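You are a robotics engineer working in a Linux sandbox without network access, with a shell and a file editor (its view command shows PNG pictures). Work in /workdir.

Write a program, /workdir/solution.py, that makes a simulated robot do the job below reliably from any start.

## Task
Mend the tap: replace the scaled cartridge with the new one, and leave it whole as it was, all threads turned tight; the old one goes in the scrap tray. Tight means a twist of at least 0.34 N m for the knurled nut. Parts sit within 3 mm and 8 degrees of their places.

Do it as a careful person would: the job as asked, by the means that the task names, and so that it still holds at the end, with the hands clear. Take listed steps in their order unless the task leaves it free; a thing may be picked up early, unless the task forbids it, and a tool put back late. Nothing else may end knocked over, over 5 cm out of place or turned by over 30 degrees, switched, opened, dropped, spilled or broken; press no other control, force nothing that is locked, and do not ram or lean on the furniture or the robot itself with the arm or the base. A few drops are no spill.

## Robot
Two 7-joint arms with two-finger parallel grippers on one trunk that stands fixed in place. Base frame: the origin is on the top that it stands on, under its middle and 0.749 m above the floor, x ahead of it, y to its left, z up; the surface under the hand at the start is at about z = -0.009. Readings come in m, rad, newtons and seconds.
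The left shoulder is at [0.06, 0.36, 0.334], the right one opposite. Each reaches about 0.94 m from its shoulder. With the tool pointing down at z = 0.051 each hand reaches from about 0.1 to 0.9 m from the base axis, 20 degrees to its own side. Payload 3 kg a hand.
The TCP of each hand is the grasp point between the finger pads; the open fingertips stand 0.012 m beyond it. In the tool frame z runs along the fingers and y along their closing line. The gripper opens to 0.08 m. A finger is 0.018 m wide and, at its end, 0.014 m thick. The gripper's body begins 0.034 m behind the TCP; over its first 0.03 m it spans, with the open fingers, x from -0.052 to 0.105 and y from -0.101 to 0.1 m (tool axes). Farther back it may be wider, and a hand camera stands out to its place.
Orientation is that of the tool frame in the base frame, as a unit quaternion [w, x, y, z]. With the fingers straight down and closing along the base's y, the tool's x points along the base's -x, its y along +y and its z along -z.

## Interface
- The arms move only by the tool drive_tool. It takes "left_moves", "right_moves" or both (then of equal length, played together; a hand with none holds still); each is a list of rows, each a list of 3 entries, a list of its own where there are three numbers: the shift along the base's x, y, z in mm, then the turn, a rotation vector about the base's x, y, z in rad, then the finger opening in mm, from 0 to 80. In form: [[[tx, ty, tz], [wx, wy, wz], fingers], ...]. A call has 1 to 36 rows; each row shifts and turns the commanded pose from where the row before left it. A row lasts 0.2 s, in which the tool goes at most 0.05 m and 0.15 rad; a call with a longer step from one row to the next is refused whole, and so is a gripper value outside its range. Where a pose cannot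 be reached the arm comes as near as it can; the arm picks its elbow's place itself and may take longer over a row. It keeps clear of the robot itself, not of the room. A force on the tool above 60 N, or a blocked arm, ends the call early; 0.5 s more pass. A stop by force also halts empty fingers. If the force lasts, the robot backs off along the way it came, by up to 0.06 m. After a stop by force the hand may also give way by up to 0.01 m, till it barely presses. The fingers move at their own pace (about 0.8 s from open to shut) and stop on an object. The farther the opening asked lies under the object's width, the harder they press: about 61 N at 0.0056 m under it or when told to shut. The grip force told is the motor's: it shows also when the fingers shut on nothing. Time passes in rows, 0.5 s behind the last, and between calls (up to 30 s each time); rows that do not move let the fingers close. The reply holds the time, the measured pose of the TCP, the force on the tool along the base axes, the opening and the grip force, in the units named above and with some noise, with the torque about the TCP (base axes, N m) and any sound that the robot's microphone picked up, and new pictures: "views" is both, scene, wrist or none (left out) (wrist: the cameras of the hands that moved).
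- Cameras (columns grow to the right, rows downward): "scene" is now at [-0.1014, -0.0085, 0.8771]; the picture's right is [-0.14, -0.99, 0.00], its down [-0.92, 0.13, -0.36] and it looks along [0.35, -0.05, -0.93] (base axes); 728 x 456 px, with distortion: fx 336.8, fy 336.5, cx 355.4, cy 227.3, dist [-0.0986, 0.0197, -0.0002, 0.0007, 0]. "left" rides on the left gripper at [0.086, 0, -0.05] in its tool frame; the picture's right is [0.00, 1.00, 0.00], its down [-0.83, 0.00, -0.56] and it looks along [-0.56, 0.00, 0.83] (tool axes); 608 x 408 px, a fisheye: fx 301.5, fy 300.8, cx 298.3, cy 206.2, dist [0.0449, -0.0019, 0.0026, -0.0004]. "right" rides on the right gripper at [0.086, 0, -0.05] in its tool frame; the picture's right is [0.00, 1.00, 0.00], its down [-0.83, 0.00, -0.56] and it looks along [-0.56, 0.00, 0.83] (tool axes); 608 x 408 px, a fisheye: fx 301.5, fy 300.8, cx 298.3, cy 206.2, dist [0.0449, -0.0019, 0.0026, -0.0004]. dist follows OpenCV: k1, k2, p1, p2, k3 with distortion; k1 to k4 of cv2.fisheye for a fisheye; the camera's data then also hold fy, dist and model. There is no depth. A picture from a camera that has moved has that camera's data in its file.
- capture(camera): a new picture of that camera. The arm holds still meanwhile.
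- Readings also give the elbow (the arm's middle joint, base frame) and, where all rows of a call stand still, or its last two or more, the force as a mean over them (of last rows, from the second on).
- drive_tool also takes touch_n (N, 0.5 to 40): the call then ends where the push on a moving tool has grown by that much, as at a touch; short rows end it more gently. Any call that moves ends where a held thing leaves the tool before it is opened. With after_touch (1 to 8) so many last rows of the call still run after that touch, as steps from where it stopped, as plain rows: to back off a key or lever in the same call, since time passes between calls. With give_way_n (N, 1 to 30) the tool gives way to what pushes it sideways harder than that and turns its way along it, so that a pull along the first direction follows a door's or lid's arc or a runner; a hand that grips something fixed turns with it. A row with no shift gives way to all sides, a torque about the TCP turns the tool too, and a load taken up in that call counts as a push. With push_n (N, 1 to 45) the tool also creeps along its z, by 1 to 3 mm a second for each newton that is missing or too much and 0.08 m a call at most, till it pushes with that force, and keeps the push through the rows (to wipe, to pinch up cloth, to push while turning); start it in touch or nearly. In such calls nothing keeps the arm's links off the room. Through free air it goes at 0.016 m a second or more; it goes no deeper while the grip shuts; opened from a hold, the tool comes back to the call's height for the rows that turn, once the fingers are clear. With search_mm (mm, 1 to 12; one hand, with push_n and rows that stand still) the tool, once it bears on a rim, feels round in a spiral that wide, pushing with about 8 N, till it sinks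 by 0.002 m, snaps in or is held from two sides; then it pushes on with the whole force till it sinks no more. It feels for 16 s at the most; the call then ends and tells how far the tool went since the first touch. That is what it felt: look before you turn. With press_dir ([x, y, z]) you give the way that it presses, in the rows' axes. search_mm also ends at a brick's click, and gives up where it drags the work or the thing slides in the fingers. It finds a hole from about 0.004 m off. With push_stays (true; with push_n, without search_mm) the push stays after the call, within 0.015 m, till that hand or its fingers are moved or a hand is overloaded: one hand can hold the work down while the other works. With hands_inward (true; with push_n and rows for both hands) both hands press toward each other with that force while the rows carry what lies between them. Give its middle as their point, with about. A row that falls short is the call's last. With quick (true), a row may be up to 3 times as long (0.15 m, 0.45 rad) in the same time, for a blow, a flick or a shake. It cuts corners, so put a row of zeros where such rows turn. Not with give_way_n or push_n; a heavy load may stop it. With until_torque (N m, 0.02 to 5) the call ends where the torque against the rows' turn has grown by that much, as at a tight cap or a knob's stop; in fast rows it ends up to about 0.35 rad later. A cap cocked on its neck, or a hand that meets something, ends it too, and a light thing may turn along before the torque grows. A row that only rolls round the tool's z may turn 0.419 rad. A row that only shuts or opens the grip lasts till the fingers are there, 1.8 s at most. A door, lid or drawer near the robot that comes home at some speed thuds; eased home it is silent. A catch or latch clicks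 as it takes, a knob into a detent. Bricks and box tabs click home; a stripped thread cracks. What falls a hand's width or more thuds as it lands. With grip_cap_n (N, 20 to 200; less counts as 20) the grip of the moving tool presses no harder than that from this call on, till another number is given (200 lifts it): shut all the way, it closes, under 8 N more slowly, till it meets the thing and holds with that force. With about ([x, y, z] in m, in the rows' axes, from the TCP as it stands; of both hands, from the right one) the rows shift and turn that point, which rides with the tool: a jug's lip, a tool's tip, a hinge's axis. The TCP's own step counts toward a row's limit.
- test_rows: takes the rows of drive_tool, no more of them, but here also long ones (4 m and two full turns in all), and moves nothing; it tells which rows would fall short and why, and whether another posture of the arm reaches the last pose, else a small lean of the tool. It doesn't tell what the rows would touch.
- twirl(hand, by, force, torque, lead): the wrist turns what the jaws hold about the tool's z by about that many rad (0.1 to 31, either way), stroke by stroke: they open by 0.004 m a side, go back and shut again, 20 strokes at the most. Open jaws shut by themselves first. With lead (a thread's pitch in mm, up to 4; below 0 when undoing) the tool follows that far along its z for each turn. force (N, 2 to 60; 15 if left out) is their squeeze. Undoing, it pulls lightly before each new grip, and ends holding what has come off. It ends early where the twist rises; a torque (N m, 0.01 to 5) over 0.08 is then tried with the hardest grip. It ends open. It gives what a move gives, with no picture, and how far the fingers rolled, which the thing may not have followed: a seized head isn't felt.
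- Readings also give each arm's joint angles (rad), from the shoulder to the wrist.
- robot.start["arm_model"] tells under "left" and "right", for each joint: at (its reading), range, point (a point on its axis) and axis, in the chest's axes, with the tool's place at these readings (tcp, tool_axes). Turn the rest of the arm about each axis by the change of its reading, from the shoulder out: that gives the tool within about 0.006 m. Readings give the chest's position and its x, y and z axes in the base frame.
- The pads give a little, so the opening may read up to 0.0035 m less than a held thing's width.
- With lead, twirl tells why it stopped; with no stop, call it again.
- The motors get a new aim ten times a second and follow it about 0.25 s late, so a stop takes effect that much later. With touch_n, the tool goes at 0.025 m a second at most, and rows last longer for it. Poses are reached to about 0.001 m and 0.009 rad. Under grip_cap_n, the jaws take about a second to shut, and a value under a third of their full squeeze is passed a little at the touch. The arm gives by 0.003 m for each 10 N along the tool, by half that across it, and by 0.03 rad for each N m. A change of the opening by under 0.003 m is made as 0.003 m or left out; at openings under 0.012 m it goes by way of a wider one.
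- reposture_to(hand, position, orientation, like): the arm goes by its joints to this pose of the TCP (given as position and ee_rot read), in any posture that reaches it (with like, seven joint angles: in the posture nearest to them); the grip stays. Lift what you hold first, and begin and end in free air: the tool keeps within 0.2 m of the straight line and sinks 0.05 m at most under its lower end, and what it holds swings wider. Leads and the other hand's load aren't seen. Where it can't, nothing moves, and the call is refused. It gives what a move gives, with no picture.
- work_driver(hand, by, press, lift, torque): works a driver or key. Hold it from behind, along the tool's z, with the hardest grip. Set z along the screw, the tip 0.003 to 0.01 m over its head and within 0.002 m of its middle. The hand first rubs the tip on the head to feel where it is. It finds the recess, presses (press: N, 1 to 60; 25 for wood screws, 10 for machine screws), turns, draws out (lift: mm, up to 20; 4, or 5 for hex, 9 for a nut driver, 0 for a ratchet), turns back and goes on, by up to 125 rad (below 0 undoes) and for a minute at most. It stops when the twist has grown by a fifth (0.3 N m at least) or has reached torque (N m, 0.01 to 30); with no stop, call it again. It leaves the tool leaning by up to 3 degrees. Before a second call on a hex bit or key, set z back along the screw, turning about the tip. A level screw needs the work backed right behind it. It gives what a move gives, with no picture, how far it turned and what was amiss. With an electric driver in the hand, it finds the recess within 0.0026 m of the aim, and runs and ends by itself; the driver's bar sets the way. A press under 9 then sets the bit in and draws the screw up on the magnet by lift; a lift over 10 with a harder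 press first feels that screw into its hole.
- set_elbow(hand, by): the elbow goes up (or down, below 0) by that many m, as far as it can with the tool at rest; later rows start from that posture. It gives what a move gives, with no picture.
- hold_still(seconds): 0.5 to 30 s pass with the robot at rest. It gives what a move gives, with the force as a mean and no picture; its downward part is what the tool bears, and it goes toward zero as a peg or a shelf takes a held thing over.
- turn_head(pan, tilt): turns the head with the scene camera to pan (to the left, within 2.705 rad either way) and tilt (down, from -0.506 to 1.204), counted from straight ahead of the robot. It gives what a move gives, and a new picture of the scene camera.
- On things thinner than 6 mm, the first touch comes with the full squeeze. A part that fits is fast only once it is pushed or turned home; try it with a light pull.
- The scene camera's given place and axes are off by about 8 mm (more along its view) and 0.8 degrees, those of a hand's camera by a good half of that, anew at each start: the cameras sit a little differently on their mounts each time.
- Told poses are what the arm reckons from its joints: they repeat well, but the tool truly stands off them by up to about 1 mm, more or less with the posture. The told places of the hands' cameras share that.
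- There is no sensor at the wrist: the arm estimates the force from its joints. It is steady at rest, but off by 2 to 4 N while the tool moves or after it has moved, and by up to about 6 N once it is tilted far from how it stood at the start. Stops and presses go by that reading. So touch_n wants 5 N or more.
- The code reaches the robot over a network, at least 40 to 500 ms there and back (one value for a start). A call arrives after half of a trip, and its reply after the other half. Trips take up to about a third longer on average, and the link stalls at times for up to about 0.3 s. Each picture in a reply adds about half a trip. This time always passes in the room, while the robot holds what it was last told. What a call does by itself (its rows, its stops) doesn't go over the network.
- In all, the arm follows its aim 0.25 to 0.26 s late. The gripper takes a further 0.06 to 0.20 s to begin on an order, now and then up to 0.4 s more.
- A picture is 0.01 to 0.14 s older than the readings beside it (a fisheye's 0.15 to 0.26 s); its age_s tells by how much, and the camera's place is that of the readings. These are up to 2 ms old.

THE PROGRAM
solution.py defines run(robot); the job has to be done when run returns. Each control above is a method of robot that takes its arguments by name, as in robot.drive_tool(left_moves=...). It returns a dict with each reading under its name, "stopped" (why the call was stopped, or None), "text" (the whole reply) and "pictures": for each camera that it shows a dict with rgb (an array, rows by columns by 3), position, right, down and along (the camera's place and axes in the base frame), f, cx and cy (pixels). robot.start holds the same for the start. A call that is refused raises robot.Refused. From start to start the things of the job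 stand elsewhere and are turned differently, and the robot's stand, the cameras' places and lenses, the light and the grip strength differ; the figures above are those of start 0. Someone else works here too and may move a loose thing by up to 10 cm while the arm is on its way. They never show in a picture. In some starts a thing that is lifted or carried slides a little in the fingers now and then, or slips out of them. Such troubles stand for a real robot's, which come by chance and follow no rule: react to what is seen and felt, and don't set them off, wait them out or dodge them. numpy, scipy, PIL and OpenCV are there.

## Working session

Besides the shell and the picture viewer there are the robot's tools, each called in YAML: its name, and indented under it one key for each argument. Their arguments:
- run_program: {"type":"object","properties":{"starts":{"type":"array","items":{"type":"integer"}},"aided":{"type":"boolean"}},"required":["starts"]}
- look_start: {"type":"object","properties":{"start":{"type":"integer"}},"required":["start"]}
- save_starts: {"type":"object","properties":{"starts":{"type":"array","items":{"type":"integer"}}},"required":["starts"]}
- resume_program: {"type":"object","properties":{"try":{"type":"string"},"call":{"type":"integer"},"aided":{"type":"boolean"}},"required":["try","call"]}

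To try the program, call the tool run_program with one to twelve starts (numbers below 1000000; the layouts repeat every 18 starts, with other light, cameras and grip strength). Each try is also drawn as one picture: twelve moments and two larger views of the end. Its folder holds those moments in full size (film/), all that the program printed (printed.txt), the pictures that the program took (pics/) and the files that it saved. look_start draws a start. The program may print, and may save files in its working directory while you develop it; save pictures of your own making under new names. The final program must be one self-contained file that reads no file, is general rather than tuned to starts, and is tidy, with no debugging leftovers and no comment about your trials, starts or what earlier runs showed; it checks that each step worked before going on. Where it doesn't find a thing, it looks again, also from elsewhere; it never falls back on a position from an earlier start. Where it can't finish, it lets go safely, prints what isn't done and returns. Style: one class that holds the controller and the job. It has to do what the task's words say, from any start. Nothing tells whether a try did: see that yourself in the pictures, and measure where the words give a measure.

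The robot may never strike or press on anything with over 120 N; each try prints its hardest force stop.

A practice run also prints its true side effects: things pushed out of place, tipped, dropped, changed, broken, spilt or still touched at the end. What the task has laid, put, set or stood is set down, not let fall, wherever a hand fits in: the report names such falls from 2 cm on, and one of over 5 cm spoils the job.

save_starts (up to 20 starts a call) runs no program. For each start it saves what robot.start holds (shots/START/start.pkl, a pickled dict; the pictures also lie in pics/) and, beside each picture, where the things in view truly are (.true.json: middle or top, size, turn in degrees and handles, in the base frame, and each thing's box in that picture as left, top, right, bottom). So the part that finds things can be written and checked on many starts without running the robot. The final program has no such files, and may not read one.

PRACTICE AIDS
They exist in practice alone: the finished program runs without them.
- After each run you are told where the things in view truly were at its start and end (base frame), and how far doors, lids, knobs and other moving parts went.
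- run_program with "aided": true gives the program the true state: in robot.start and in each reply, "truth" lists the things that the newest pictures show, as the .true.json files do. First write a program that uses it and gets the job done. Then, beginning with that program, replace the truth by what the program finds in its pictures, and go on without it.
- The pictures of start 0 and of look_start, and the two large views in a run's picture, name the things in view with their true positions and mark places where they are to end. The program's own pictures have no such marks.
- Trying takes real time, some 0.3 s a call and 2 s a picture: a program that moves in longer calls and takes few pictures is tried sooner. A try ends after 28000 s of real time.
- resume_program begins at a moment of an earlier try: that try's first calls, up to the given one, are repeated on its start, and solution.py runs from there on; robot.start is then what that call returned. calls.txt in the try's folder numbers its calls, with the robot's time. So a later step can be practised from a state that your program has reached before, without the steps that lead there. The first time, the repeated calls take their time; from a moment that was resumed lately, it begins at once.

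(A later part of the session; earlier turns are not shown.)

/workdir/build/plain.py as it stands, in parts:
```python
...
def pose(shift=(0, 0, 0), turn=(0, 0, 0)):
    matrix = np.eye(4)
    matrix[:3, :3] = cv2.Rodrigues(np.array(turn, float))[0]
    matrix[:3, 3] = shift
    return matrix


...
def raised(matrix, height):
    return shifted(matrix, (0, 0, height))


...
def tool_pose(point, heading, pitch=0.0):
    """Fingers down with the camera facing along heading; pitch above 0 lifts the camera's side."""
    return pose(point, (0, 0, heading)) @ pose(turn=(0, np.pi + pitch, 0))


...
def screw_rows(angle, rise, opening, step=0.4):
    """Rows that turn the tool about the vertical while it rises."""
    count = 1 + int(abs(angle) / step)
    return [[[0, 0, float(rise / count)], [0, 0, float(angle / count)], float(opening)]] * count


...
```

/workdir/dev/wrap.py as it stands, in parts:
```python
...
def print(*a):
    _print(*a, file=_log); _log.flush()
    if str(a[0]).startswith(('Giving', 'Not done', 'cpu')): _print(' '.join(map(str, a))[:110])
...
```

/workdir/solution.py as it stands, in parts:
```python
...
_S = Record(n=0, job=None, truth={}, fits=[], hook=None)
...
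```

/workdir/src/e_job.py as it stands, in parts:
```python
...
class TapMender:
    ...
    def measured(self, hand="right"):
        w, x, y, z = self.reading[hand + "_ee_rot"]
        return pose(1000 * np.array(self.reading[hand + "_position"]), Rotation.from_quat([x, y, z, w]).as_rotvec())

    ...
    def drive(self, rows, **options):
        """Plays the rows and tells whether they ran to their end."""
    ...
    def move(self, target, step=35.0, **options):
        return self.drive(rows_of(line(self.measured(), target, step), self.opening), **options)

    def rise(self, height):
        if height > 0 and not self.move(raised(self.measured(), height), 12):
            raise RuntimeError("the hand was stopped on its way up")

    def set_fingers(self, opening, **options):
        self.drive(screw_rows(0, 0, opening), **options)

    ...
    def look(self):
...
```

View /workdir/pics/a.png

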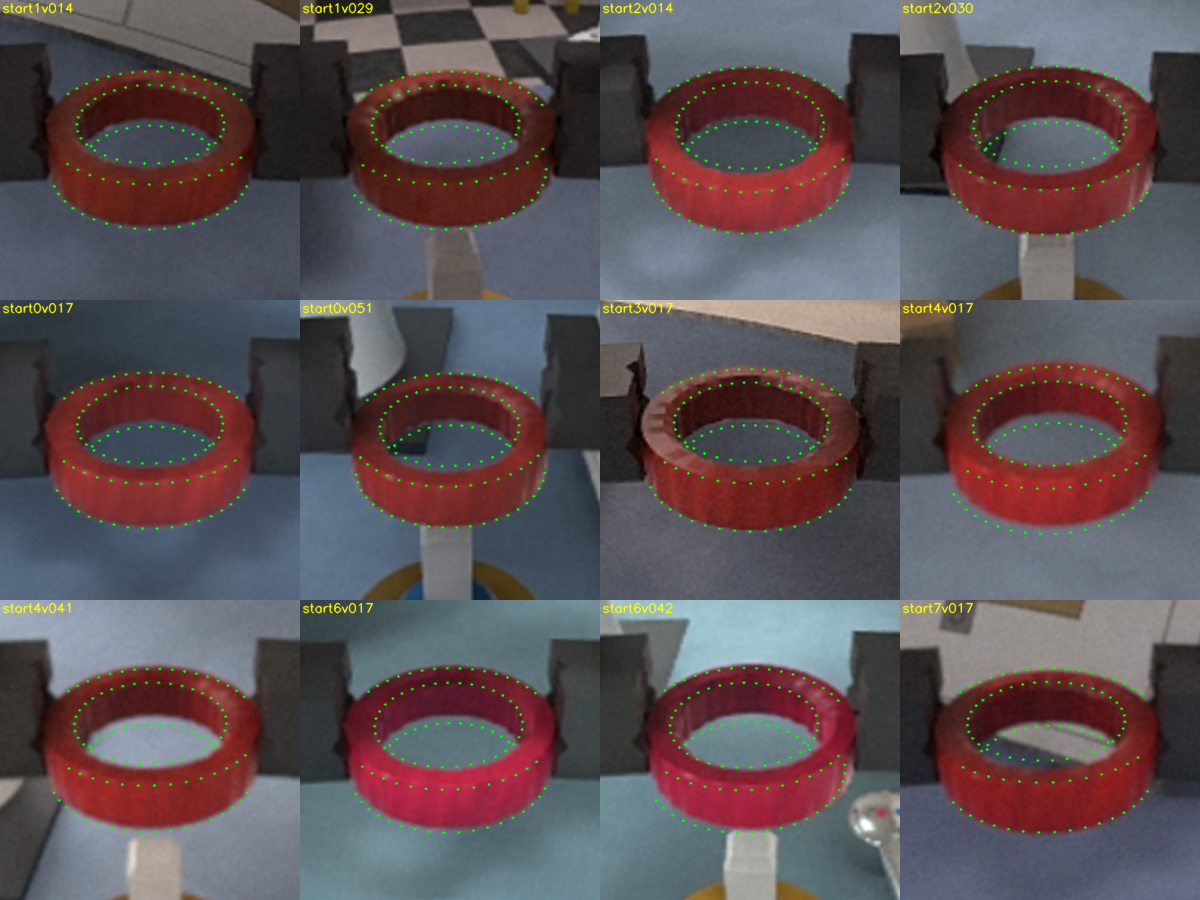

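```bash
cd /workdir && grep -n "" runs/019_start6/calls.txt | sed -n '225,262p;296,312p' | cut -c1-110
```

```text
225:225 549.5 s drive_tool
226:226 550.7 s drive_tool
227:227 552.8 s drive_tool
228:228 563.1 s drive_tool
229:229 565.1 s drive_tool
230:230 568.4 s drive_tool
231:231 570.3 s drive_tool
232:232 572.2 s drive_tool
233:233 576.2 s drive_tool
234:234 577.4 s drive_tool
235:235 578.7 s drive_tool
236:236 579.9 s drive_tool
237:237 581.0 s drive_tool
238:238 582.2 s drive_tool
239:239 583.4 s drive_tool
240:240 584.6 s drive_tool
241:241 586.8 s drive_tool
242:242 588.0 s drive_tool
243:243 589.8 s drive_tool
244:244 599.8 s drive_tool
245:245 601.0 s drive_tool
246:246 604.6 s drive_tool
247:247 605.8 s drive_tool
248:248 607.9 s drive_tool
249:249 610.5 s drive_tool
250:250 611.7 s drive_tool
251:251 612.9 s drive_tool
252:252 614.1 s drive_tool
253:253 615.3 s drive_tool
254:254 616.4 s drive_tool
255:255 617.6 s drive_tool
256:256 618.8 s drive_tool
257:257 620.7 s drive_tool
258:258 621.9 s drive_tool
259:259 624.2 s drive_tool
260:260 634.6 s drive_tool
261:261 636.5 s drive_tool
262:262 640.8 s drive_tool
296:296 704.5 s drive_tool
297:297 705.7 s drive_tool
298:298 707.4 s drive_tool
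299:299 710.3 s drive_tool
300:300 712.5 s drive_tool
301:301 713.6 s drive_tool
302:302 715.4 s drive_tool
303:303 716.2 s test_rows
304:304 719.5 s drive_tool
305:305 720.7 s drive_tool
306:306 722.3 s drive_tool
307:307 728.5 s drive_tool
308:308 730.0 s drive_tool
309:309 735.7 s drive_tool
310:310 737.1 s drive_tool
311:311 738.5 s drive_tool
312:312 739.6 s drive_tool
```

```bash
cd /workdir && cat > /tmp/x.py <<'E'
def hook(j):
    def st(n): r=j.reading; print('##',n,'gf',r['right_gripper_force'],'T',r['right_wrist_torque'],r['right_joint angles'][6])
    j.opening=0; st('start')
    for i in range(3): j.drive(screw_rows(-0.25,0,0)); st('pre')
    for i in range(24): j.drive(screw_rows(-0.04,0,0)); st('a')
    j.set_fingers(57); st('open'); j.set_fingers(0); st('shut')
    for i in range(14): j.drive(screw_rows(-0.04,0,0)); st('b')
    j.set_fingers(57); st('open')
    j.reading=j.robot.twirl(hand='right',by=1.0,force=60,torque=0.8,lead=1.5); print(j.reading['text'][-700:]); st('twirl')
    j.opening=57; j.look(); print(_S.truth.get('knurled nut'))
_S.hook=hook
def _dump(v): pass
E
./mk /tmp/x.py
```

```text
1174 build/plain.py
```

resume_program:
  try: "019_start6"
  call: 232
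  aided: true

```text
start 6: the program ran to its end; ended at 635 s after 46 calls; force stops 0; side effects: none; picture: runs/020_start6/film.png
truly, at the start (base frame, m): new cartridge middle [0.105, 0.221, 0.037], turned -12.0 degrees; tap lever middle [0.247, 0.014, 0.153], turned -85.0 degrees; dome cover middle [0.244, 0.048, 0.113], turned -85.0 degrees; scrap top [0.359, -0.157, 0.003], turned -101.0 degrees; mixer tap leaflet middle [0.531, -0.01, 0.138], turned -84.0 degrees; scrap tray middle [0.359, -0.157, 0.013], turned -101.0 degrees
truly, at the end (base frame, m): new cartridge middle [0.244, 0.048, 0.119], turned -87.0 degrees; scald stop ring middle [0.427, -0.36, 0.003], turned -160.0 degrees; tap lever middle [0.305, 0.169, 0.016], turned -80.0 degrees; knurled nut middle [0.244, 0.048, 0.107], turned 158.0 degrees; dome cover middle [0.348, 0.265, 0.021], turned -80.0 degrees; scaled cartridge middle [0.351, -0.156, 0.041], turned -120.0 degrees; scrap top [0.359, -0.157, 0.003], turned -101.0 degrees; scrap tray middle [0.359, -0.157, 0.013], turned -101.0 degrees; mixer tap leaflet middle [0.531, -0.01, 0.138], turned -84.0 degrees
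cpu 0 s, pictures 1
```

```bash
cd /workdir && cat runs/020_start6/log.txt | tr '\n' '~' | sed 's/~##/ ##/g' | tr '~' '\n' | cut -c1-220
```

```text
## start gf 34.1 T [-0.19, -0.5, -0.03] -2.597
 573.4  [244.3, 48.1, 124.2] h-162.8 l0.2 F[-0.3, -0.5, 2.1] Tz0.14 w46.2  ## pre gf 34.3 T [-0.18, -0.31, 0.14] -2.361
 574.5  [244.5, 48.2, 124.2] h-177.0 l0.2 F[0.1, -1.0, 1.2] Tz0.37 w46.0  ## pre gf 33.4 T [-0.15, -0.11, 0.37] -2.115
 575.7  [244.0, 48.2, 124.3] h168.0 l0.2 F[0.1, 0.5, 1.0] Tz0.08 w46.2  ## pre gf 33.7 T [0.11, -0.19, 0.08] -1.855
 576.9  [244.1, 48.2, 124.3] h165.9 l0.2 F[0.1, 1.0, 1.3] Tz-0.03 w46.0  ## a gf 33.0 T [-0.13, -0.17, -0.03] -1.82
 578.1  [244.0, 48.3, 124.3] h163.3 l0.2 F[0.6, 0.8, 1.0] Tz0.14 w45.5  ## a gf 32.1 T [-0.17, -0.17, 0.14] -1.773
 579.3  [243.8, 48.5, 124.2] h161.8 l0.2 F[-0.3, -0.1, 1.5] Tz0.25 w45.3  ## a gf 31.8 T [-0.01, -0.01, 0.25] -1.745
 580.4  [244.0, 48.4, 124.2] h159.8 l0.2 F[0.2, -0.9, 2.1] Tz0.50 w45.5  ## a gf 31.7 T [-0.17, -0.17, 0.5] -1.714
 581.6  [243.6, 48.6, 124.2] h157.5 l0.2 F[-0.2, -0.5, 1.7] Tz0.65 w45.8  ## a gf 31.8 T [-0.07, -0.1, 0.65] -1.67
 582.8  [244.2, 48.4, 124.2] h155.4 l0.2 F[-0.1, 0.3, 0.9] Tz0.54 w46.0  ## a gf 33.3 T [-0.13, -0.04, 0.54] -1.637
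 584.0  [244.3, 48.4, 124.2] h152.8 l0.1 F[-0.4, -0.7, 2.2] Tz0.34 w46.2  ## a gf 33.8 T [-0.23, -0.17, 0.34] -1.592
 585.1  [244.2, 48.4, 124.2] h150.3 l0.1 F[0.3, -0.2, 0.9] Tz0.42 w46.2  ## a gf 34.2 T [-0.11, -0.03, 0.42] -1.546
 586.3  [244.1, 48.5, 124.2] h148.0 l0.1 F[1.1, 0.0, 0.1] Tz0.35 w46.2  ## a gf 33.8 T [0.0, -0.04, 0.35] -1.504
 587.5  [244.1, 48.5, 124.2] h145.7 l0.1 F[1.4, 1.6, -0.3] Tz0.25 w46.2  ## a gf 33.8 T [-0.02, -0.16, 0.25] -1.468
 588.6  [244.0, 48.6, 124.1] h143.3 l0.1 F[0.5, 0.6, 0.0] Tz0.15 w46.2  ## a gf 33.9 T [0.1, -0.31, 0.15] -1.424
 589.8  [244.0, 48.7, 124.1] h140.6 l0.1 F[-0.4, -0.2, 1.8] Tz0.22 w46.2  ## a gf 34.1 T [0.01, -0.09, 0.22] -1.377
 591.0  [244.3, 48.5, 124.2] h138.3 l0.1 F[1.3, 0.4, 0.5] Tz0.12 w46.0  ## a gf 33.1 T [0.05, -0.07, 0.12] -1.339
 592.1  [243.9, 48.8, 124.2] h136.6 l0.2 F[0.1, 0.4, 0.6] Tz0.30 w45.8  ## a gf 32.5 T [-0.02, -0.06, 0.3] -1.306
 593.3  [244.3, 48.4, 124.2] h134.2 l0.2 F[1.6, 2.8, 0.7] Tz0.35 w45.8  ## a gf 32.7 T [-0.04, -0.17, 0.35] -1.267
 594.5  [244.2, 48.6, 124.2] h132.4 l0.2 F[-0.1, 1.1, 0.8] Tz0.46 w45.8  ## a gf 32.5 T [0.17, -0.37, 0.46] -1.234
 595.7  [244.1, 48.7, 124.2] h129.8 l0.1 F[-0.3, 1.2, 0.3] Tz0.29 w45.8  ## a gf 32.5 T [-0.01, -0.3, 0.29] -1.19
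 596.9  [244.3, 48.5, 124.2] h127.2 l0.1 F[-0.7, -0.5, 0.0] Tz0.24 w46.0  ## a gf 33.1 T [-0.13, -0.36, 0.24] -1.145
 598.0  [244.1, 48.8, 124.2] h125.2 l0.1 F[-0.4, 0.0, -0.6] Tz0.37 w46.0  ## a gf 33.2 T [-0.03, -0.08, 0.37] -1.11
 599.3  [244.2, 48.4, 124.3] h123.1 l0.3 F[0.1, 0.5, 0.4] Tz0.38 w46.2  ## a gf 33.5 T [-0.01, -0.19, 0.38] -1.073
 600.5  [244.1, 48.5, 124.3] h120.4 l0.1 F[0.7, 0.1, 0.4] Tz0.42 w46.2  ## a gf 33.4 T [-0.02, -0.14, 0.42] -1.026
 601.6  [244.1, 48.6, 124.3] h118.0 l0.1 F[0.5, 0.3, 0.7] Tz0.24 w46.2  ## a gf 34.0 T [0.04, -0.2, 0.24] -0.988
 602.8  [244.1, 48.6, 124.3] h115.7 l0.1 F[0.2, -0.5, 0.8] Tz0.42 w46.2  ## a gf 33.8 T [0.04, -0.01, 0.42] -0.948
 604.0  [244.1, 48.7, 124.3] h113.5 l0.2 F[0.6, -0.6, -0.1] Tz0.30 w46.2  ## a gf 33.7 T [0.04, 0.03, 0.3] -0.909
 605.3 set_fingers [244.1, 48.7, 124.3] h112.8 l0.2 F[0.3, -0.7, -0.3] Tz-0.06 w57.2  ## open gf 0.0 T [0.02, -0.12, -0.06] -0.897
 607.2 set_fingers [244.1, 48.7, 124.3] h112.8 l0.2 F[-0.8, -1.8, 1.9] Tz0.04 w46.2  ## shut gf 34.2 T [-0.06, 0.11, 0.04] -0.897
 608.4  [244.0, 48.8, 124.3] h111.4 l0.1 F[-0.6, 1.1, -0.1] Tz0.20 w46.2  ## b gf 34.3 T [-0.08, -0.35, 0.2] -0.871
 609.5  [244.2, 48.5, 124.3] h108.9 l0.2 F[-0.2, -1.3, 1.9] Tz0.26 w46.2  ## b gf 34.0 T [-0.07, -0.13, 0.26] -0.85
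 610.7  [244.1, 48.8, 124.3] h106.7 l0.2 F[0.3, -0.7, 0.1] Tz0.30 w46.2  ## b gf 34.4 T [0.04, -0.21, 0.3] -0.81
 611.9  [244.1, 48.7, 124.3] h104.5 l0.2 F[0.5, 0.8, 0.4] Tz0.27 w46.0  ## b gf 33.8 T [-0.03, -0.23, 0.27] -0.771
 613.0  [244.1, 48.8, 124.3] h102.1 l0.0 F[0.6, -0.2, 0.7] Tz0.22 w46.0  ## b gf 33.1 T [0.0, 0.01, 0.22] -0.73
 614.2  [244.1, 48.8, 124.3] h99.5 l0.0 F[0.6, 0.2, 0.8] Tz0.14 w45.8  ## b gf 32.7 T [-0.07, -0.22, 0.14] -0.684
 615.4  [244.2, 48.3, 124.3] h97.3 l0.0 F[0.9, -1.9, 0.9] Tz0.15 w45.8  ## b gf 32.8 T [-0.07, 0.11, 0.15] -0.646
 616.6  [244.1, 48.6, 124.3] h95.3 l0.2 F[1.1, -0.6, -0.2] Tz0.33 w45.8  ## b gf 33.0 T [0.12, -0.18, 0.33] -0.613
 617.7  [244.2, 48.6, 124.3] h93.1 l0.2 F[0.0, 0.4, -0.7] Tz0.41 w45.8  ## b gf 33.1 T [0.0, -0.29, 0.41] -0.572
 618.9  [244.2, 48.9, 124.3] h90.9 l0.1 F[0.7, 2.9, 0.2] Tz0.49 w46.0  ## b gf 32.8 T [-0.03, -0.28, 0.49] -0.538
 620.0  [244.2, 48.6, 124.3] h88.9 l0.1 F[1.3, 2.3, 0.3] Tz0.60 w46.0  ## b gf 34.1 T [0.06, -0.21, 0.6] -0.499
 621.2  [244.2, 48.3, 124.3] h86.3 l0.1 F[0.8, -0.2, 1.5] Tz0.36 w46.2  ## b gf 34.0 T [0.02, -0.13, 0.36] -0.457
 622.4  [244.2, 48.3, 124.3] h83.9 l0.2 F[0.4, -0.5, 0.7] Tz0.31 w46.2  ## b gf 34.3 T [-0.02, -0.4, 0.31] -0.415
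 623.5  [244.1, 48.3, 124.3] h81.4 l0.2 F[-0.4, 0.2, 0.1] Tz0.27 w46.2  ## b gf 33.8 T [-0.08, -0.42, 0.27] -0.374
 624.9 set_fingers [244.2, 48.3, 124.3] h80.7 l0.2 F[-0.7, 0.0, 0.0] Tz0.06 w57.2  ## open gf 0.1 T [-0.06, -0.2, 0.06] -0.361
 632.8  [244.0, 48.2, 124.0] h23.7 l0.1 F[-0.2, -0.4, 0.7] Tz-0.07 w70.2 ['fingers rolled: 0.995', 'strokes: 1']
rque: [0.16, -0.11, 0.01]
left_gripper_width: 0.0801
left_gripper_force: 0.1
left_joint angles: [-0.785, -0.438, -0.724, 2.089, -0.286, 1.4, 0.194]
left_elbow: [-0.034, 0.343, 0.6458]
right_position: [0.244, 0.0482, 0.124]
right_ee_rot: [0.001, -0.205, 0.979, 0.0]
right_force: [-0.2, -0.4, 0.7]
right_mean force: [-0.45, -0.21, 0.89]
right_wrist_torque: [0.02, -0.23, -0.07]
right_gripper_width: 0.0702
right_gripper_force: 0.0
right_joint angles: [1.274, 0.108, -0.122, 2.578, 0.026, 0.454, 0.717]
right_elbow: [0.103, -0.2521, 0.639]
chest position: [0.0, 0.0, 0.3338]
chest axes: [[1.0, 0.0, 0.0], [0.0, 1.0, 0.0], [0.0, 0.0, 1.0]]
head pan, tilt: [-0.079, 1.201]
fingers rolled: 0.995
strokes: 1 ## twirl gf 0.0 T [0.02, -0.23, -0.07] 0.717
 634.6 look [244.0, 48.2, 124.0] h23.7 l0.1 F[-0.3, -0.5, 0.6] Tz-0.07 w57.2 
{'name': 'knurled nut', 'centre': [0.244, 0.048, 0.107], 'size': [0.046, 0.046, 0.027], 'yaw': 158.0, 'tilt': 0, 'foot_top_z': [0.094, 0.12]}
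cpu 0 s, pictures 1
```

```bash
cd /workdir && cat > /tmp/x.py <<'E'
def hook(j):
    def st(n):
        r=j.reading; j.look(); t=_S.truth.get('knurled nut'); print('##',n,'gf',r['right_gripper_force'],'F',r['right_force'],'T',r['right_wrist_torque'],r['stopped'],'yaw',t and t['yaw'])
    def regrip(h=-149,z=124.3,pitch=0,dx=0):
        j.set_fingers(57); T=tool_pose((244,48.3,z),np.radians(h),pitch)@pose((dx,0,0)); j.move(raised(T,2)); j.move(T); j.set_fingers(0)
    j.opening=0; st('start')
    j.drive(screw_rows(-2.8,0,0,0.41)); st('fast')
    regrip(); j.drive(screw_rows(-2.8,0,0,0.2)); st('mid')
    regrip(); 
    for i in range(6): j.drive(screw_rows(-0.44,0,0,0.45)+screw_rows(0,0,0),quick=True)
    st('quick')
    regrip(h=150); T=j.measured(); j.move(T@pose((0,4,0))); st('side')
    for i in range(10): j.drive(screw_rows(-0.05,0,0))
    st('side turned'); j.drive([[(-4*T[:3,1]).tolist(),[0,0,0],0]])
    regrip(h=150,z=127)
    for i in range(10): j.drive(screw_rows(-0.05,0,0))
    st('high')
    j.set_fingers(57); j.rise(15); j.move(tool_pose((244,48.3,140),np.radians(150),1.0))
    regrip(h=150,z=112,pitch=1.0)
    for i in range(10): j.drive(screw_rows(-0.05,0,0))
    st('pitched')
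_S.hook=hook
def _dump(v): pass
E
./mk /tmp/x.py
```

```text
1174 build/plain.py
```

resume_program:
  try: "019_start6"
  call: 232
  aided: true

```text
start 6: the program ran to its end; ended at 682 s after 71 calls; force stops 0; side effects: mt nut is still touched; picture: runs/021_start6/film.png
truly, at the start (base frame, m): new cartridge middle [0.105, 0.221, 0.037], turned -12.0 degrees; tap lever middle [0.247, 0.014, 0.153], turned -85.0 degrees; dome cover middle [0.244, 0.048, 0.113], turned -85.0 degrees; scrap top [0.359, -0.157, 0.003], turned -101.0 degrees; mixer tap leaflet middle [0.531, -0.01, 0.138], turned -84.0 degrees; scrap tray middle [0.359, -0.157, 0.013], turned -101.0 degrees
truly, at the end (base frame, m): new cartridge middle [0.244, 0.048, 0.119], turned -87.0 degrees; scald stop ring middle [0.427, -0.36, 0.003], turned -160.0 degrees; tap lever middle [0.305, 0.169, 0.016], turned -80.0 degrees; knurled nut middle [0.244, 0.048, 0.107], turned 154.0 degrees; dome cover middle [0.348, 0.265, 0.021], turned -80.0 degrees; scaled cartridge middle [0.351, -0.156, 0.041], turned -120.0 degrees; scrap top [0.359, -0.157, 0.003], turned -101.0 degrees; scrap tray middle [0.359, -0.157, 0.013], turned -101.0 degrees; mixer tap leaflet middle [0.531, -0.01, 0.138], turned -84.0 degrees
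cpu 0 s, pictures 8
```

```bash
cd /workdir && cat runs/021_start6/log.txt | grep -v " look\| set_f" | cut -c1-200
```

```text
## start gf 34.1 F [0.5, -1.2, 1.8] T [-0.19, -0.5, -0.03] None yaw 162.0
 576.0  [244.4, 48.3, 123.9] h50.8 l0.1 F[-0.5, 0.3, -0.4] Tz0.21 w46.4 
## fast gf 33.9 F [-0.5, 0.3, -0.4] T [-0.05, -0.23, 0.21] None yaw 158.0
 583.7 move [244.1, 47.9, 125.7] h-148.6 l0.3 F[0.5, 0.2, 0.5] Tz-0.12 w57.2 
 584.9 move [243.8, 48.2, 124.6] h-149.1 l0.3 F[0.3, -0.1, 1.2] Tz0.05 w57.2 
 590.6  [244.1, 48.2, 124.4] h50.8 l0.4 F[0.8, -0.7, 0.8] Tz0.12 w46.4 
## mid gf 34.0 F [0.8, -0.7, 0.8] T [-0.01, -0.28, 0.12] None yaw 158.0
 598.4 move [243.6, 48.5, 126.2] h-148.8 l0.3 F[0.3, 0.1, -0.8] Tz-0.07 w57.2 
 599.6 move [243.9, 48.6, 124.9] h-149.1 l0.2 F[0.6, 0.0, -0.1] Tz0.01 w57.2 
 603.0  [244.6, 48.2, 125.0] h-174.0 l0.2 F[-0.1, 0.1, 0.3] Tz0.28 w45.8 
 604.4  [244.2, 48.2, 124.7] h160.2 l0.2 F[0.5, 1.3, 1.0] Tz-0.10 w45.8 
 605.8  [243.8, 48.6, 124.7] h135.4 l0.1 F[0.0, 0.3, 0.4] Tz-0.01 w46.0 
 607.2  [244.3, 47.8, 124.4] h110.4 l0.2 F[0.2, 0.0, -0.2] Tz0.17 w46.2 
 608.6  [244.2, 48.0, 124.4] h85.4 l0.2 F[0.5, 0.5, 0.7] Tz0.44 w46.2 
 610.0  [244.2, 48.2, 124.6] h60.0 l0.0 F[1.2, -0.6, -0.2] Tz0.30 w46.0 
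## quick gf 33.7 F [1.2, -0.6, -0.2] T [-0.08, -0.2, 0.3] None yaw 157.0
 615.9 move [244.2, 48.6, 126.5] h149.7 l0.1 F[0.1, -0.4, 0.5] Tz-0.05 w57.0 
 617.1 move [243.9, 47.6, 124.3] h150.1 l0.1 F[-0.5, 1.1, 1.0] Tz-0.10 w57.0 
 620.7 move [244.4, 48.1, 124.5] h150.3 l0.3 F[7.3, 14.3, 0.4] Tz0.02 w46.0 
## side gf 33.6 F [7.3, 14.3, 0.4] T [-0.26, -0.2, 0.02] None yaw 157.0
 623.3  [243.6, 48.5, 124.5] h148.0 l0.3 F[6.1, 13.7, 1.0] Tz0.49 w46.2 
 624.5  [243.4, 48.7, 124.8] h144.9 l0.3 F[6.3, 12.7, 0.5] Tz0.35 w46.4 
 625.6  [243.3, 48.7, 125.3] h142.1 l0.7 F[6.4, 12.0, 0.5] Tz0.39 w46.4 
 626.8  [243.4, 48.7, 125.4] h139.4 l0.6 F[6.9, 11.1, 0.6] Tz0.29 w46.2 
 628.0  [243.8, 48.4, 125.6] h135.9 l0.5 F[5.9, 10.0, 0.3] Tz0.18 w46.0 
 629.1  [244.2, 48.4, 125.6] h133.3 l0.5 F[6.4, 8.7, 1.2] Tz0.24 w45.8 
 630.3  [244.0, 48.6, 125.8] h130.8 l0.5 F[9.8, 11.0, 0.8] Tz0.15 w45.8 
 631.5  [244.4, 48.3, 125.8] h128.0 l0.4 F[9.9, 9.9, -0.5] Tz0.31 w45.5 
 632.6  [244.4, 48.2, 126.0] h125.2 l0.5 F[10.1, 10.2, 1.4] Tz0.36 w45.8 
 633.9  [244.6, 47.6, 126.2] h122.1 l0.6 F[7.9, 7.2, 1.9] Tz0.42 w46.0 
## side turned gf 33.9 F [7.9, 7.2, 1.9] T [0.01, -0.27, 0.42] None yaw 156.0
 636.5  [244.6, 47.7, 126.2] h121.7 l0.2 F[2.9, -2.9, 6.2] Tz0.22 w46.0 
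 640.7 move [243.5, 48.1, 127.0] h149.7 l0.2 F[-1.0, 0.0, 0.4] Tz-0.07 w57.0 
 641.8 move [243.7, 47.9, 126.7] h149.5 l0.7 F[-0.8, 0.3, -0.1] Tz-0.09 w57.0 
 645.0  [243.7, 48.8, 128.0] h148.0 l0.5 F[-0.1, 1.9, -0.1] Tz0.38 w46.0 
 646.2  [243.8, 48.9, 127.9] h144.8 l0.6 F[-0.7, 0.1, 0.2] Tz0.30 w46.2 
 647.4  [243.7, 49.0, 127.9] h141.7 l0.6 F[0.1, -0.2, 0.2] Tz0.34 w46.2 
 648.6  [243.7, 49.1, 127.9] h138.7 l0.5 F[-0.2, -0.1, 1.1] Tz0.18 w46.2 
 649.8  [243.7, 49.1, 127.9] h136.0 l0.5 F[0.2, -0.8, -0.1] Tz0.13 w46.0 
 651.0  [243.7, 49.2, 127.9] h133.3 l0.4 F[0.8, 0.4, 0.5] Tz0.25 w45.8 
 652.1  [243.7, 49.2, 127.9] h130.5 l0.4 F[1.6, 2.6, -0.2] Tz0.35 w45.5 
 653.3  [243.7, 49.2, 127.9] h127.9 l0.5 F[1.0, 1.9, -0.9] Tz0.31 w45.5 
 654.5  [243.7, 49.2, 127.9] h124.7 l0.3 F[1.4, -0.3, 0.6] Tz0.48 w45.8 
 655.7  [243.6, 49.2, 127.9] h122.0 l0.3 F[0.8, 0.8, 1.3] Tz0.44 w45.8 
## high gf 34.0 F [0.8, 0.8, 1.3] T [-0.07, 0.06, 0.44] None yaw 156.0
 659.9 rise>move [243.0, 48.1, 142.0] h121.1 l0.2 F[-0.1, 0.0, 0.5] Tz-0.13 w56.8 
 663.1 move [244.6, 48.6, 139.8] h149.8 l57.2 F[1.2, -0.9, 1.2] Tz-0.23 w56.8 
 665.4 move [244.9, 48.0, 114.3] h150.1 l57.7 F[-0.1, -0.4, 1.9] Tz-0.01 w56.8 
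 666.6 move [243.8, 49.0, 112.4] h150.2 l57.1 F[1.1, -0.9, 2.3] Tz-0.12 w56.8 
 669.6  [242.9, 49.0, 112.3] h148.4 l57.2 F[2.4, 0.8, 3.9] Tz0.60 w46.2 
 670.8  [243.3, 48.8, 112.4] h145.2 l57.2 F[2.3, 0.9, 2.8] Tz0.52 w46.4 
 672.0  [244.1, 48.4, 112.6] h142.5 l57.2 F[4.7, 0.3, 2.0] Tz0.62 w46.4 
 673.2  [243.7, 48.9, 112.6] h139.2 l56.8 F[1.5, -0.7, 0.7] Tz0.06 w46.4 
 674.5  [242.9, 49.5, 112.4] h136.6 l56.8 F[1.2, 3.1, 1.2] Tz0.32 w46.2 
 675.6  [243.3, 49.4, 112.4] h134.4 l56.9 F[1.7, 1.6, 2.2] Tz0.61 w46.2 
 676.8  [242.6, 50.5, 112.6] h131.1 l56.8 F[0.8, 4.4, 1.3] Tz0.36 w46.0 
 678.1  [242.7, 50.5, 112.7] h128.7 l56.8 F[-0.3, 4.2, 0.9] Tz0.60 w46.0 
 679.2  [243.0, 50.4, 112.8] h125.7 l56.9 F[1.5, 5.2, 0.4] Tz0.58 w46.2 
 680.4  [243.3, 49.5, 112.7] h122.9 l56.9 F[1.5, 3.8, 0.4] Tz0.54 w46.4 
## pitched gf 33.5 F [1.5, 3.8, 0.4] T [0.28, -0.02, 0.54] None yaw 154.0
cpu 0 s, pictures 8
```

```bash
cd /workdir && cat > /tmp/x.py <<'E'
def hook(j):
    def st(n):
        r=j.reading; j.look(); t=_S.truth.get('dome cover'); print('##',n,'gf',r['right_gripper_force'],'F',r['right_force'],r['stopped'],t)
    j.opening=0; st('start')
    j.set_fingers(0,grip_cap_n=200); st('hard')
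    for f in (10,15,20,25,30,36,44):
        j.drive(screw_rows(0,0,0)*8,push_n=f,press_dir=[0,0,-1]); print('push',f)
        if 'snap' in j.reading['text']: print({k:v for k,v in j.reading.items() if not k.startswith(('left','right','text','truth'))}); break
    st('end')
    j.set_fingers(70); st('open')
_S.hook=hook
def _dump(v): pass
E
./mk /tmp/x.py
```

```text
1174 build/plain.py
```

resume_program:
  try: "019_start6"
  call: 309
  aided: true

```text
start 6: the program ran to its end; ended at 758 s after 11 calls; force stops 0; side effects: none; picture: runs/022_start6/film.png
truly, at the start (base frame, m): new cartridge middle [0.105, 0.221, 0.037], turned -12.0 degrees; tap lever middle [0.247, 0.014, 0.153], turned -85.0 degrees; dome cover middle [0.244, 0.048, 0.113], turned -85.0 degrees; scrap top [0.359, -0.157, 0.003], turned -101.0 degrees; mixer tap leaflet middle [0.531, -0.01, 0.138], turned -84.0 degrees; scrap tray middle [0.359, -0.157, 0.013], turned -101.0 degrees
truly, at the end (base frame, m): new cartridge middle [0.244, 0.048, 0.119], turned -88.0 degrees; scald stop ring middle [0.244, 0.047, 0.125], turned -85.0 degrees; tap lever middle [0.305, 0.169, 0.016], turned -80.0 degrees; dome cover middle [0.244, 0.048, 0.113], turned -85.0 degrees; scrap tray middle [0.359, -0.157, 0.013], turned -101.0 degrees; mixer tap leaflet middle [0.531, -0.01, 0.138], turned -84.0 degrees
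cpu 0 s, pictures 4
```

```bash
cd /workdir && cat runs/022_start6/log.txt | grep -v " look" | cut -c1-260
```

```text
## start gf 22.4 F [0.0, 0.1, 0.9] stopped in row 3 (right hand): it sank and bears again, or is held from two sides; the commanded pose is now the measured one {'name': 'dome cover', 'centre': [0.244, 0.048, 0.115], 'size': [0.051, 0.051, 0.045], 'yaw': -85.0
 738.8 set_fingers [244.8, 47.7, 126.6] h94.8 l0.8 F[0.3, 0.0, 0.6] Tz0.00 w50.8 
## hard gf 33.8 F [0.3, 0.0, 0.6] None {'name': 'dome cover', 'centre': [0.244, 0.048, 0.115], 'size': [0.051, 0.051, 0.045], 'yaw': -85.0, 'tilt': 0, 'foot_top_z': [0.092, 0.137]}
 742.8  [244.5, 48.2, 126.5] h94.8 l0.8 F[-2.1, -3.3, 10.5] Tz-0.04 w50.8 
push 10
 745.3  [244.6, 48.1, 126.5] h94.9 l0.9 F[-2.3, -2.9, 14.9] Tz-0.04 w50.8 
push 15
 747.9  [244.6, 48.2, 126.4] h94.9 l1.0 F[-3.5, -4.4, 19.8] Tz-0.04 w50.8 
push 20
 750.5  [244.5, 48.2, 126.3] h94.9 l1.1 F[-4.6, -6.4, 24.9] Tz-0.04 w50.8 
push 25
 753.1  [244.3, 48.3, 123.5] h94.9 l1.2 F[-5.5, -8.7, 30.8] Tz0.01 w50.8 ['heard: snap']
push 30
{'stopped': None, 'clock': 753.1, 'chest position': [-0.0001, 0.0, 0.3338], 'chest axes': [[1.0, 0.0, 0.0003], [0.0, 1.0, 0.0001], [-0.0003, -0.0001, 1.0]], 'head pan, tilt': [-0.079, 1.201], 'heard': 'snap', 'pictures': {}}
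## end gf 33.7 F [-5.5, -8.7, 30.8] None {'name': 'dome cover', 'centre': [0.244, 0.048, 0.113], 'size': [0.051, 0.051, 0.045], 'yaw': -85.0, 'tilt': 0, 'foot_top_z': [0.091, 0.136]}
 756.2 set_fingers [244.3, 48.2, 123.4] h94.9 l1.2 F[0.4, 0.7, 0.6] Tz-0.01 w70.0 
## open gf 0.0 F [0.4, 0.7, 0.6] None {'name': 'dome cover', 'centre': [0.244, 0.048, 0.113], 'size': [0.051, 0.051, 0.045], 'yaw': -85.0, 'tilt': 0, 'foot_top_z': [0.091, 0.136]}
cpu 0 s, pictures 4
```

```bash
cd /workdir && grep -a -B4 "limit" runs/019_start13/log.txt | cut -c1-330; grep -a -B6 -A3 "left the tool" runs/019_start4/log.txt | cut -c1-200; grep -a "travel \[" runs/019_start0/log.txt | head -30 | sed 's/F\[.*w[0-9.]* //' | cut -c1-150
```

```text
   GRIP dome cover moved [-9.4   0.35 -0.19] turned [-0.05 20.13 -0.01]
 741.9 insert>move [251.1, 3.6, 198.6] h88.5 l19.3 F[0.4, -0.4, 0.3] Tz0.19 w52.3 
 745.2 insert>lower>move [250.7, 3.9, 166.6] h88.3 l19.2 F[2.7, -0.8, 2.6] Tz0.28 w52.3 ['stopped in row 13 : the force on the tool changed by as much as was asked']
 746.2 insert>lower>move [250.5, 3.9, 166.6] h88.5 l19.1 F[0.3, -1.0, 1.8] Tz0.09 w52.3 ['stopped in row 2 : the force on the tool changed by as much as was asked']
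 751.8 insert [251.5, 0.2, 150.8] h87.8 l19.5 F[-0.4, -2.4, 0.9] Tz-0.02 w52.6 ['the right tool went since the first touch: [0.0006, -0.004, -0.0158]', 'stopped in row 3 : the force on the tool passed its limit at 82 N (the readings are from after the stop)']
   match v32 knurled nut 0.75 [396.3, 153.8, -7.7, 119.8, 0.0]
   fit v32 knurled nut 0.60 [396.3, 153.7, -8.2, 119.8, 0.0] ('TRUE', [0.396, 0.152, 0.006], -0.008, 84.0, 0)
 294.7 pick>move [396.6, 153.8, 67.8] h79.9 l0.5 F[0.3, -1.1, 1.3] Tz-0.02 w71.8 
 297.3 pick>lower>move [396.7, 153.4, 19.4] h79.9 l0.2 F[0.8, -2.3, 0.8] Tz-0.01 w71.8 
 299.1 pick>set_fingers [396.8, 153.3, 19.5] h79.9 l0.2 F[0.8, -2.1, 1.0] Tz-0.01 w47.0 
 299.9 look [396.8, 153.3, 19.5] h79.9 l0.2 F[0.9, -2.1, 1.1] Tz-0.01 w47.0 
 301.2 lift_clear>rise>move [396.4, 153.2, 49.2] h80.0 l0.1 F[1.5, -2.7, 1.7] Tz0.17 w34.4 ['stopped in row 3 : the held thing left the tool']
Trying again: the knurled nut slipped out of the fingers
 304.0 pick>approach>search>lookouts>travel [396.1, 153.5, 240.2] h21.4 l23.0 F[0.9, -0.8, -0.7] Tz0.05 w80.0 ([0.77, 0.199, 0.243, 2.164, -0.578, 0.52, 1.096], [])
 304.8 pick>approach>search>lookouts>look [396.2, 153.5, 240.2] h21.6 l23.0 F[0.8, -0.6, -0.9] Tz0.07 w80.0 
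  14.7 survey>measure_whole_tap>views_of_tap>travel [193.2, 50.0, 262.0] h19.2 l0.2 ([0.709, -0.295, 0.548, 2.541, 0.197, 0.866, 0.771], [])
  25.7 survey>measure_whole_tap>views_of_tap>travel [196.1, 43.1, 209.3] h65.2 l0.2 ([0.791, -0.183, 0.466, 2.613, 0.131, 0.702, 0.012], [])
  29.7 survey>measure_whole_tap>views_of_tap>travel [194.2, 41.5, 212.6] h133.9 l0.2 ([0.916, -0.19, 0.34, 2.62, 0.103, 0.705, -1.166], [])
  33.6 survey>measure_whole_tap>views_of_tap>travel [195.7, 38.3, 213.2] h-163.2 l0.3 ([1.023, -0.194, 0.225, 2.628, 0.072, 0.702, -2.246], [])
  42.4 pick>approach>go_above>travel [195.2, 39.6, 208.0] h95.1 l0.3 ([0.826, -0.188, 0.429, 2.623, 0.126, 0.696, -0.508], [])
  56.6 set_down>carry_over>travel [428.0, -216.6, 51.6] h80.1 l1.1 ([0.447, 0.243, -0.051, 2.724, 0.138, 0.159, -1.134], [])
  73.2 pick>approach>go_above>travel [195.7, 39.5, 179.1] h95.3 l0.2 ([0.824, -0.113, 0.431, 2.646, 0.08, 0.599, -0.476], [])
  91.7 set_down>carry_over>travel [524.1, -200.4, 69.7] h80.2 l0.4 ([0.456, 0.349, -0.11, 2.416, 0.11, 0.386, -1.148], [])
 107.1 measure_open_tap>views_of_tap>travel [195.0, 40.0, 183.9] h24.6 l0.4 ([0.651, -0.141, 0.613, 2.646, 0.138, 0.611, 0.717], [])
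 113.2 measure_open_tap>views_of_tap>travel [195.5, 40.1, 183.8] h-157.4 l0.3 ([0.906, -0.12, 0.347, 2.639, 0.065, 0.62, -2.337], [])
 118.6 pick>approach>go_above>travel [195.4, 38.2, 187.6] h94.9 l0.3 ([0.744, -0.147, 0.515, 2.642, 0.117, 0.632, -0.499], [])
 134.3 set_down>carry_over>travel [508.8, -312.0, 48.6] h39.9 l0.2 ([0.162, 0.34, -0.045, 2.536, 0.042, 0.265, -0.618], [])
 150.2 pick>approach>go_above>travel [195.2, 39.3, 178.0] h95.1 l0.2 ([0.768, -0.113, 0.489, 2.644, 0.091, 0.602, -0.48], [])
 226.4 set_down>carry_over>travel [428.4, -376.3, 63.4] h21.7 l0.5 ([-0.745, 0.201, 0.579, 2.777, -0.511, 0.232, -0.054], [])
 241.3 pick>approach>go_above>travel [194.6, 39.9, 200.9] h95.5 l19.8 ([0.314, -0.379, 1.033, 2.747, 1.08, 0.475, -1.253], [])
 252.9 set_down>carry_over>travel [276.0, -256.0, 107.2] h160.0 l18.8 ([-0.037, -0.281, 0.475, 3.032, 0.571, 0.693, -2.889], [])
 268.8 pick>approach>go_above>travel [150.2, 171.7, 117.0] h147.5 l0.4 ([0.604, 0.464, 0.777, 2.232, -0.541, 0.646, -0.799], [])
 274.5 pick>approach>go_above>travel [149.8, 171.9, 117.4] h67.8 l0.4 ([0.853, 0.379, 0.531, 2.253, -0.335, 0.583, 0.449], [])
 288.6 insert>carry_over>travel [196.6, 39.9, 174.8] h-175.1 l0.5 ([0.407, -0.133, 0.86, 2.639, 0.169, 0.602, -2.107], [])
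 309.0 pick>approach>go_above>travel [432.5, -386.3, 78.2] h20.1 l0.4 ([-0.778, 0.14, 0.63, 2.787, -0.321, 0.26, -0.195], [])
 312.8 pick>approach>search>lookouts>travel [431.9, -386.8, 240.7] h-39.6 l22.9 ([-0.737, -0.719, 0.932, 2.927, 0.616, 0.473, 0.305], [])
 317.5 pick>approach>go_above>travel [581.1, -619.1, 78.6] h0.1 l0.1 ([-1.112, 0.627, 0.641, 2.063, -0.62, 0.648, -0.052], [])
 322.3 pick>approach>search>lookouts>travel [579.2, -619.2, 240.2] h-61.9 l23.2 ([-0.915, 0.122, 0.468, 2.278, -0.628, 0.499, 1.14], [])
 326.4 pick>approach>go_above>travel [626.4, -606.0, 78.3] h0.2 l0.3 ([-1.016, 0.709, 0.63, 1.918, -0.616, 0.721, -0.024], [])
 330.2 pick>approach>search>lookouts>travel [625.1, -607.0, 240.1] h-59.0 l22.9 ([-0.803, 0.223, 0.419, 2.142, -0.639, 0.552, 1.129], [])
 334.1 pick>approach>go_above>travel [653.3, -602.0, 79.2] h0.0 l0.3 ([-0.956, 0.759, 0.618, 1.82, -0.616, 0.768, -0.009], [])
 337.9 pick>approach>search>lookouts>travel [654.2, -602.1, 240.7] h-57.7 l23.3 ([-0.773, 0.293, 0.428, 2.047, -0.674, 0.593, 1.145], [])
 341.7 pick>approach>go_above>travel [651.3, -610.7, 78.2] h-0.1 l0.5 ([-0.967, 0.763, 0.614, 1.812, -0.602, 0.768, -0.033], [])
 345.6 pick>approach>search>lookouts>travel [651.4, -611.3, 240.9] h-58.4 l23.0 ([-0.778, 0.293, 0.417, 2.044, -0.658, 0.59, 1.131], [])
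 350.2 pick>approach>go_above>travel [677.3, -618.3, 79.0] h-0.1 l0.2 ([-0.918, 0.819, 0.593, 1.7, -0.597, 0.805, -0.045], [])
```

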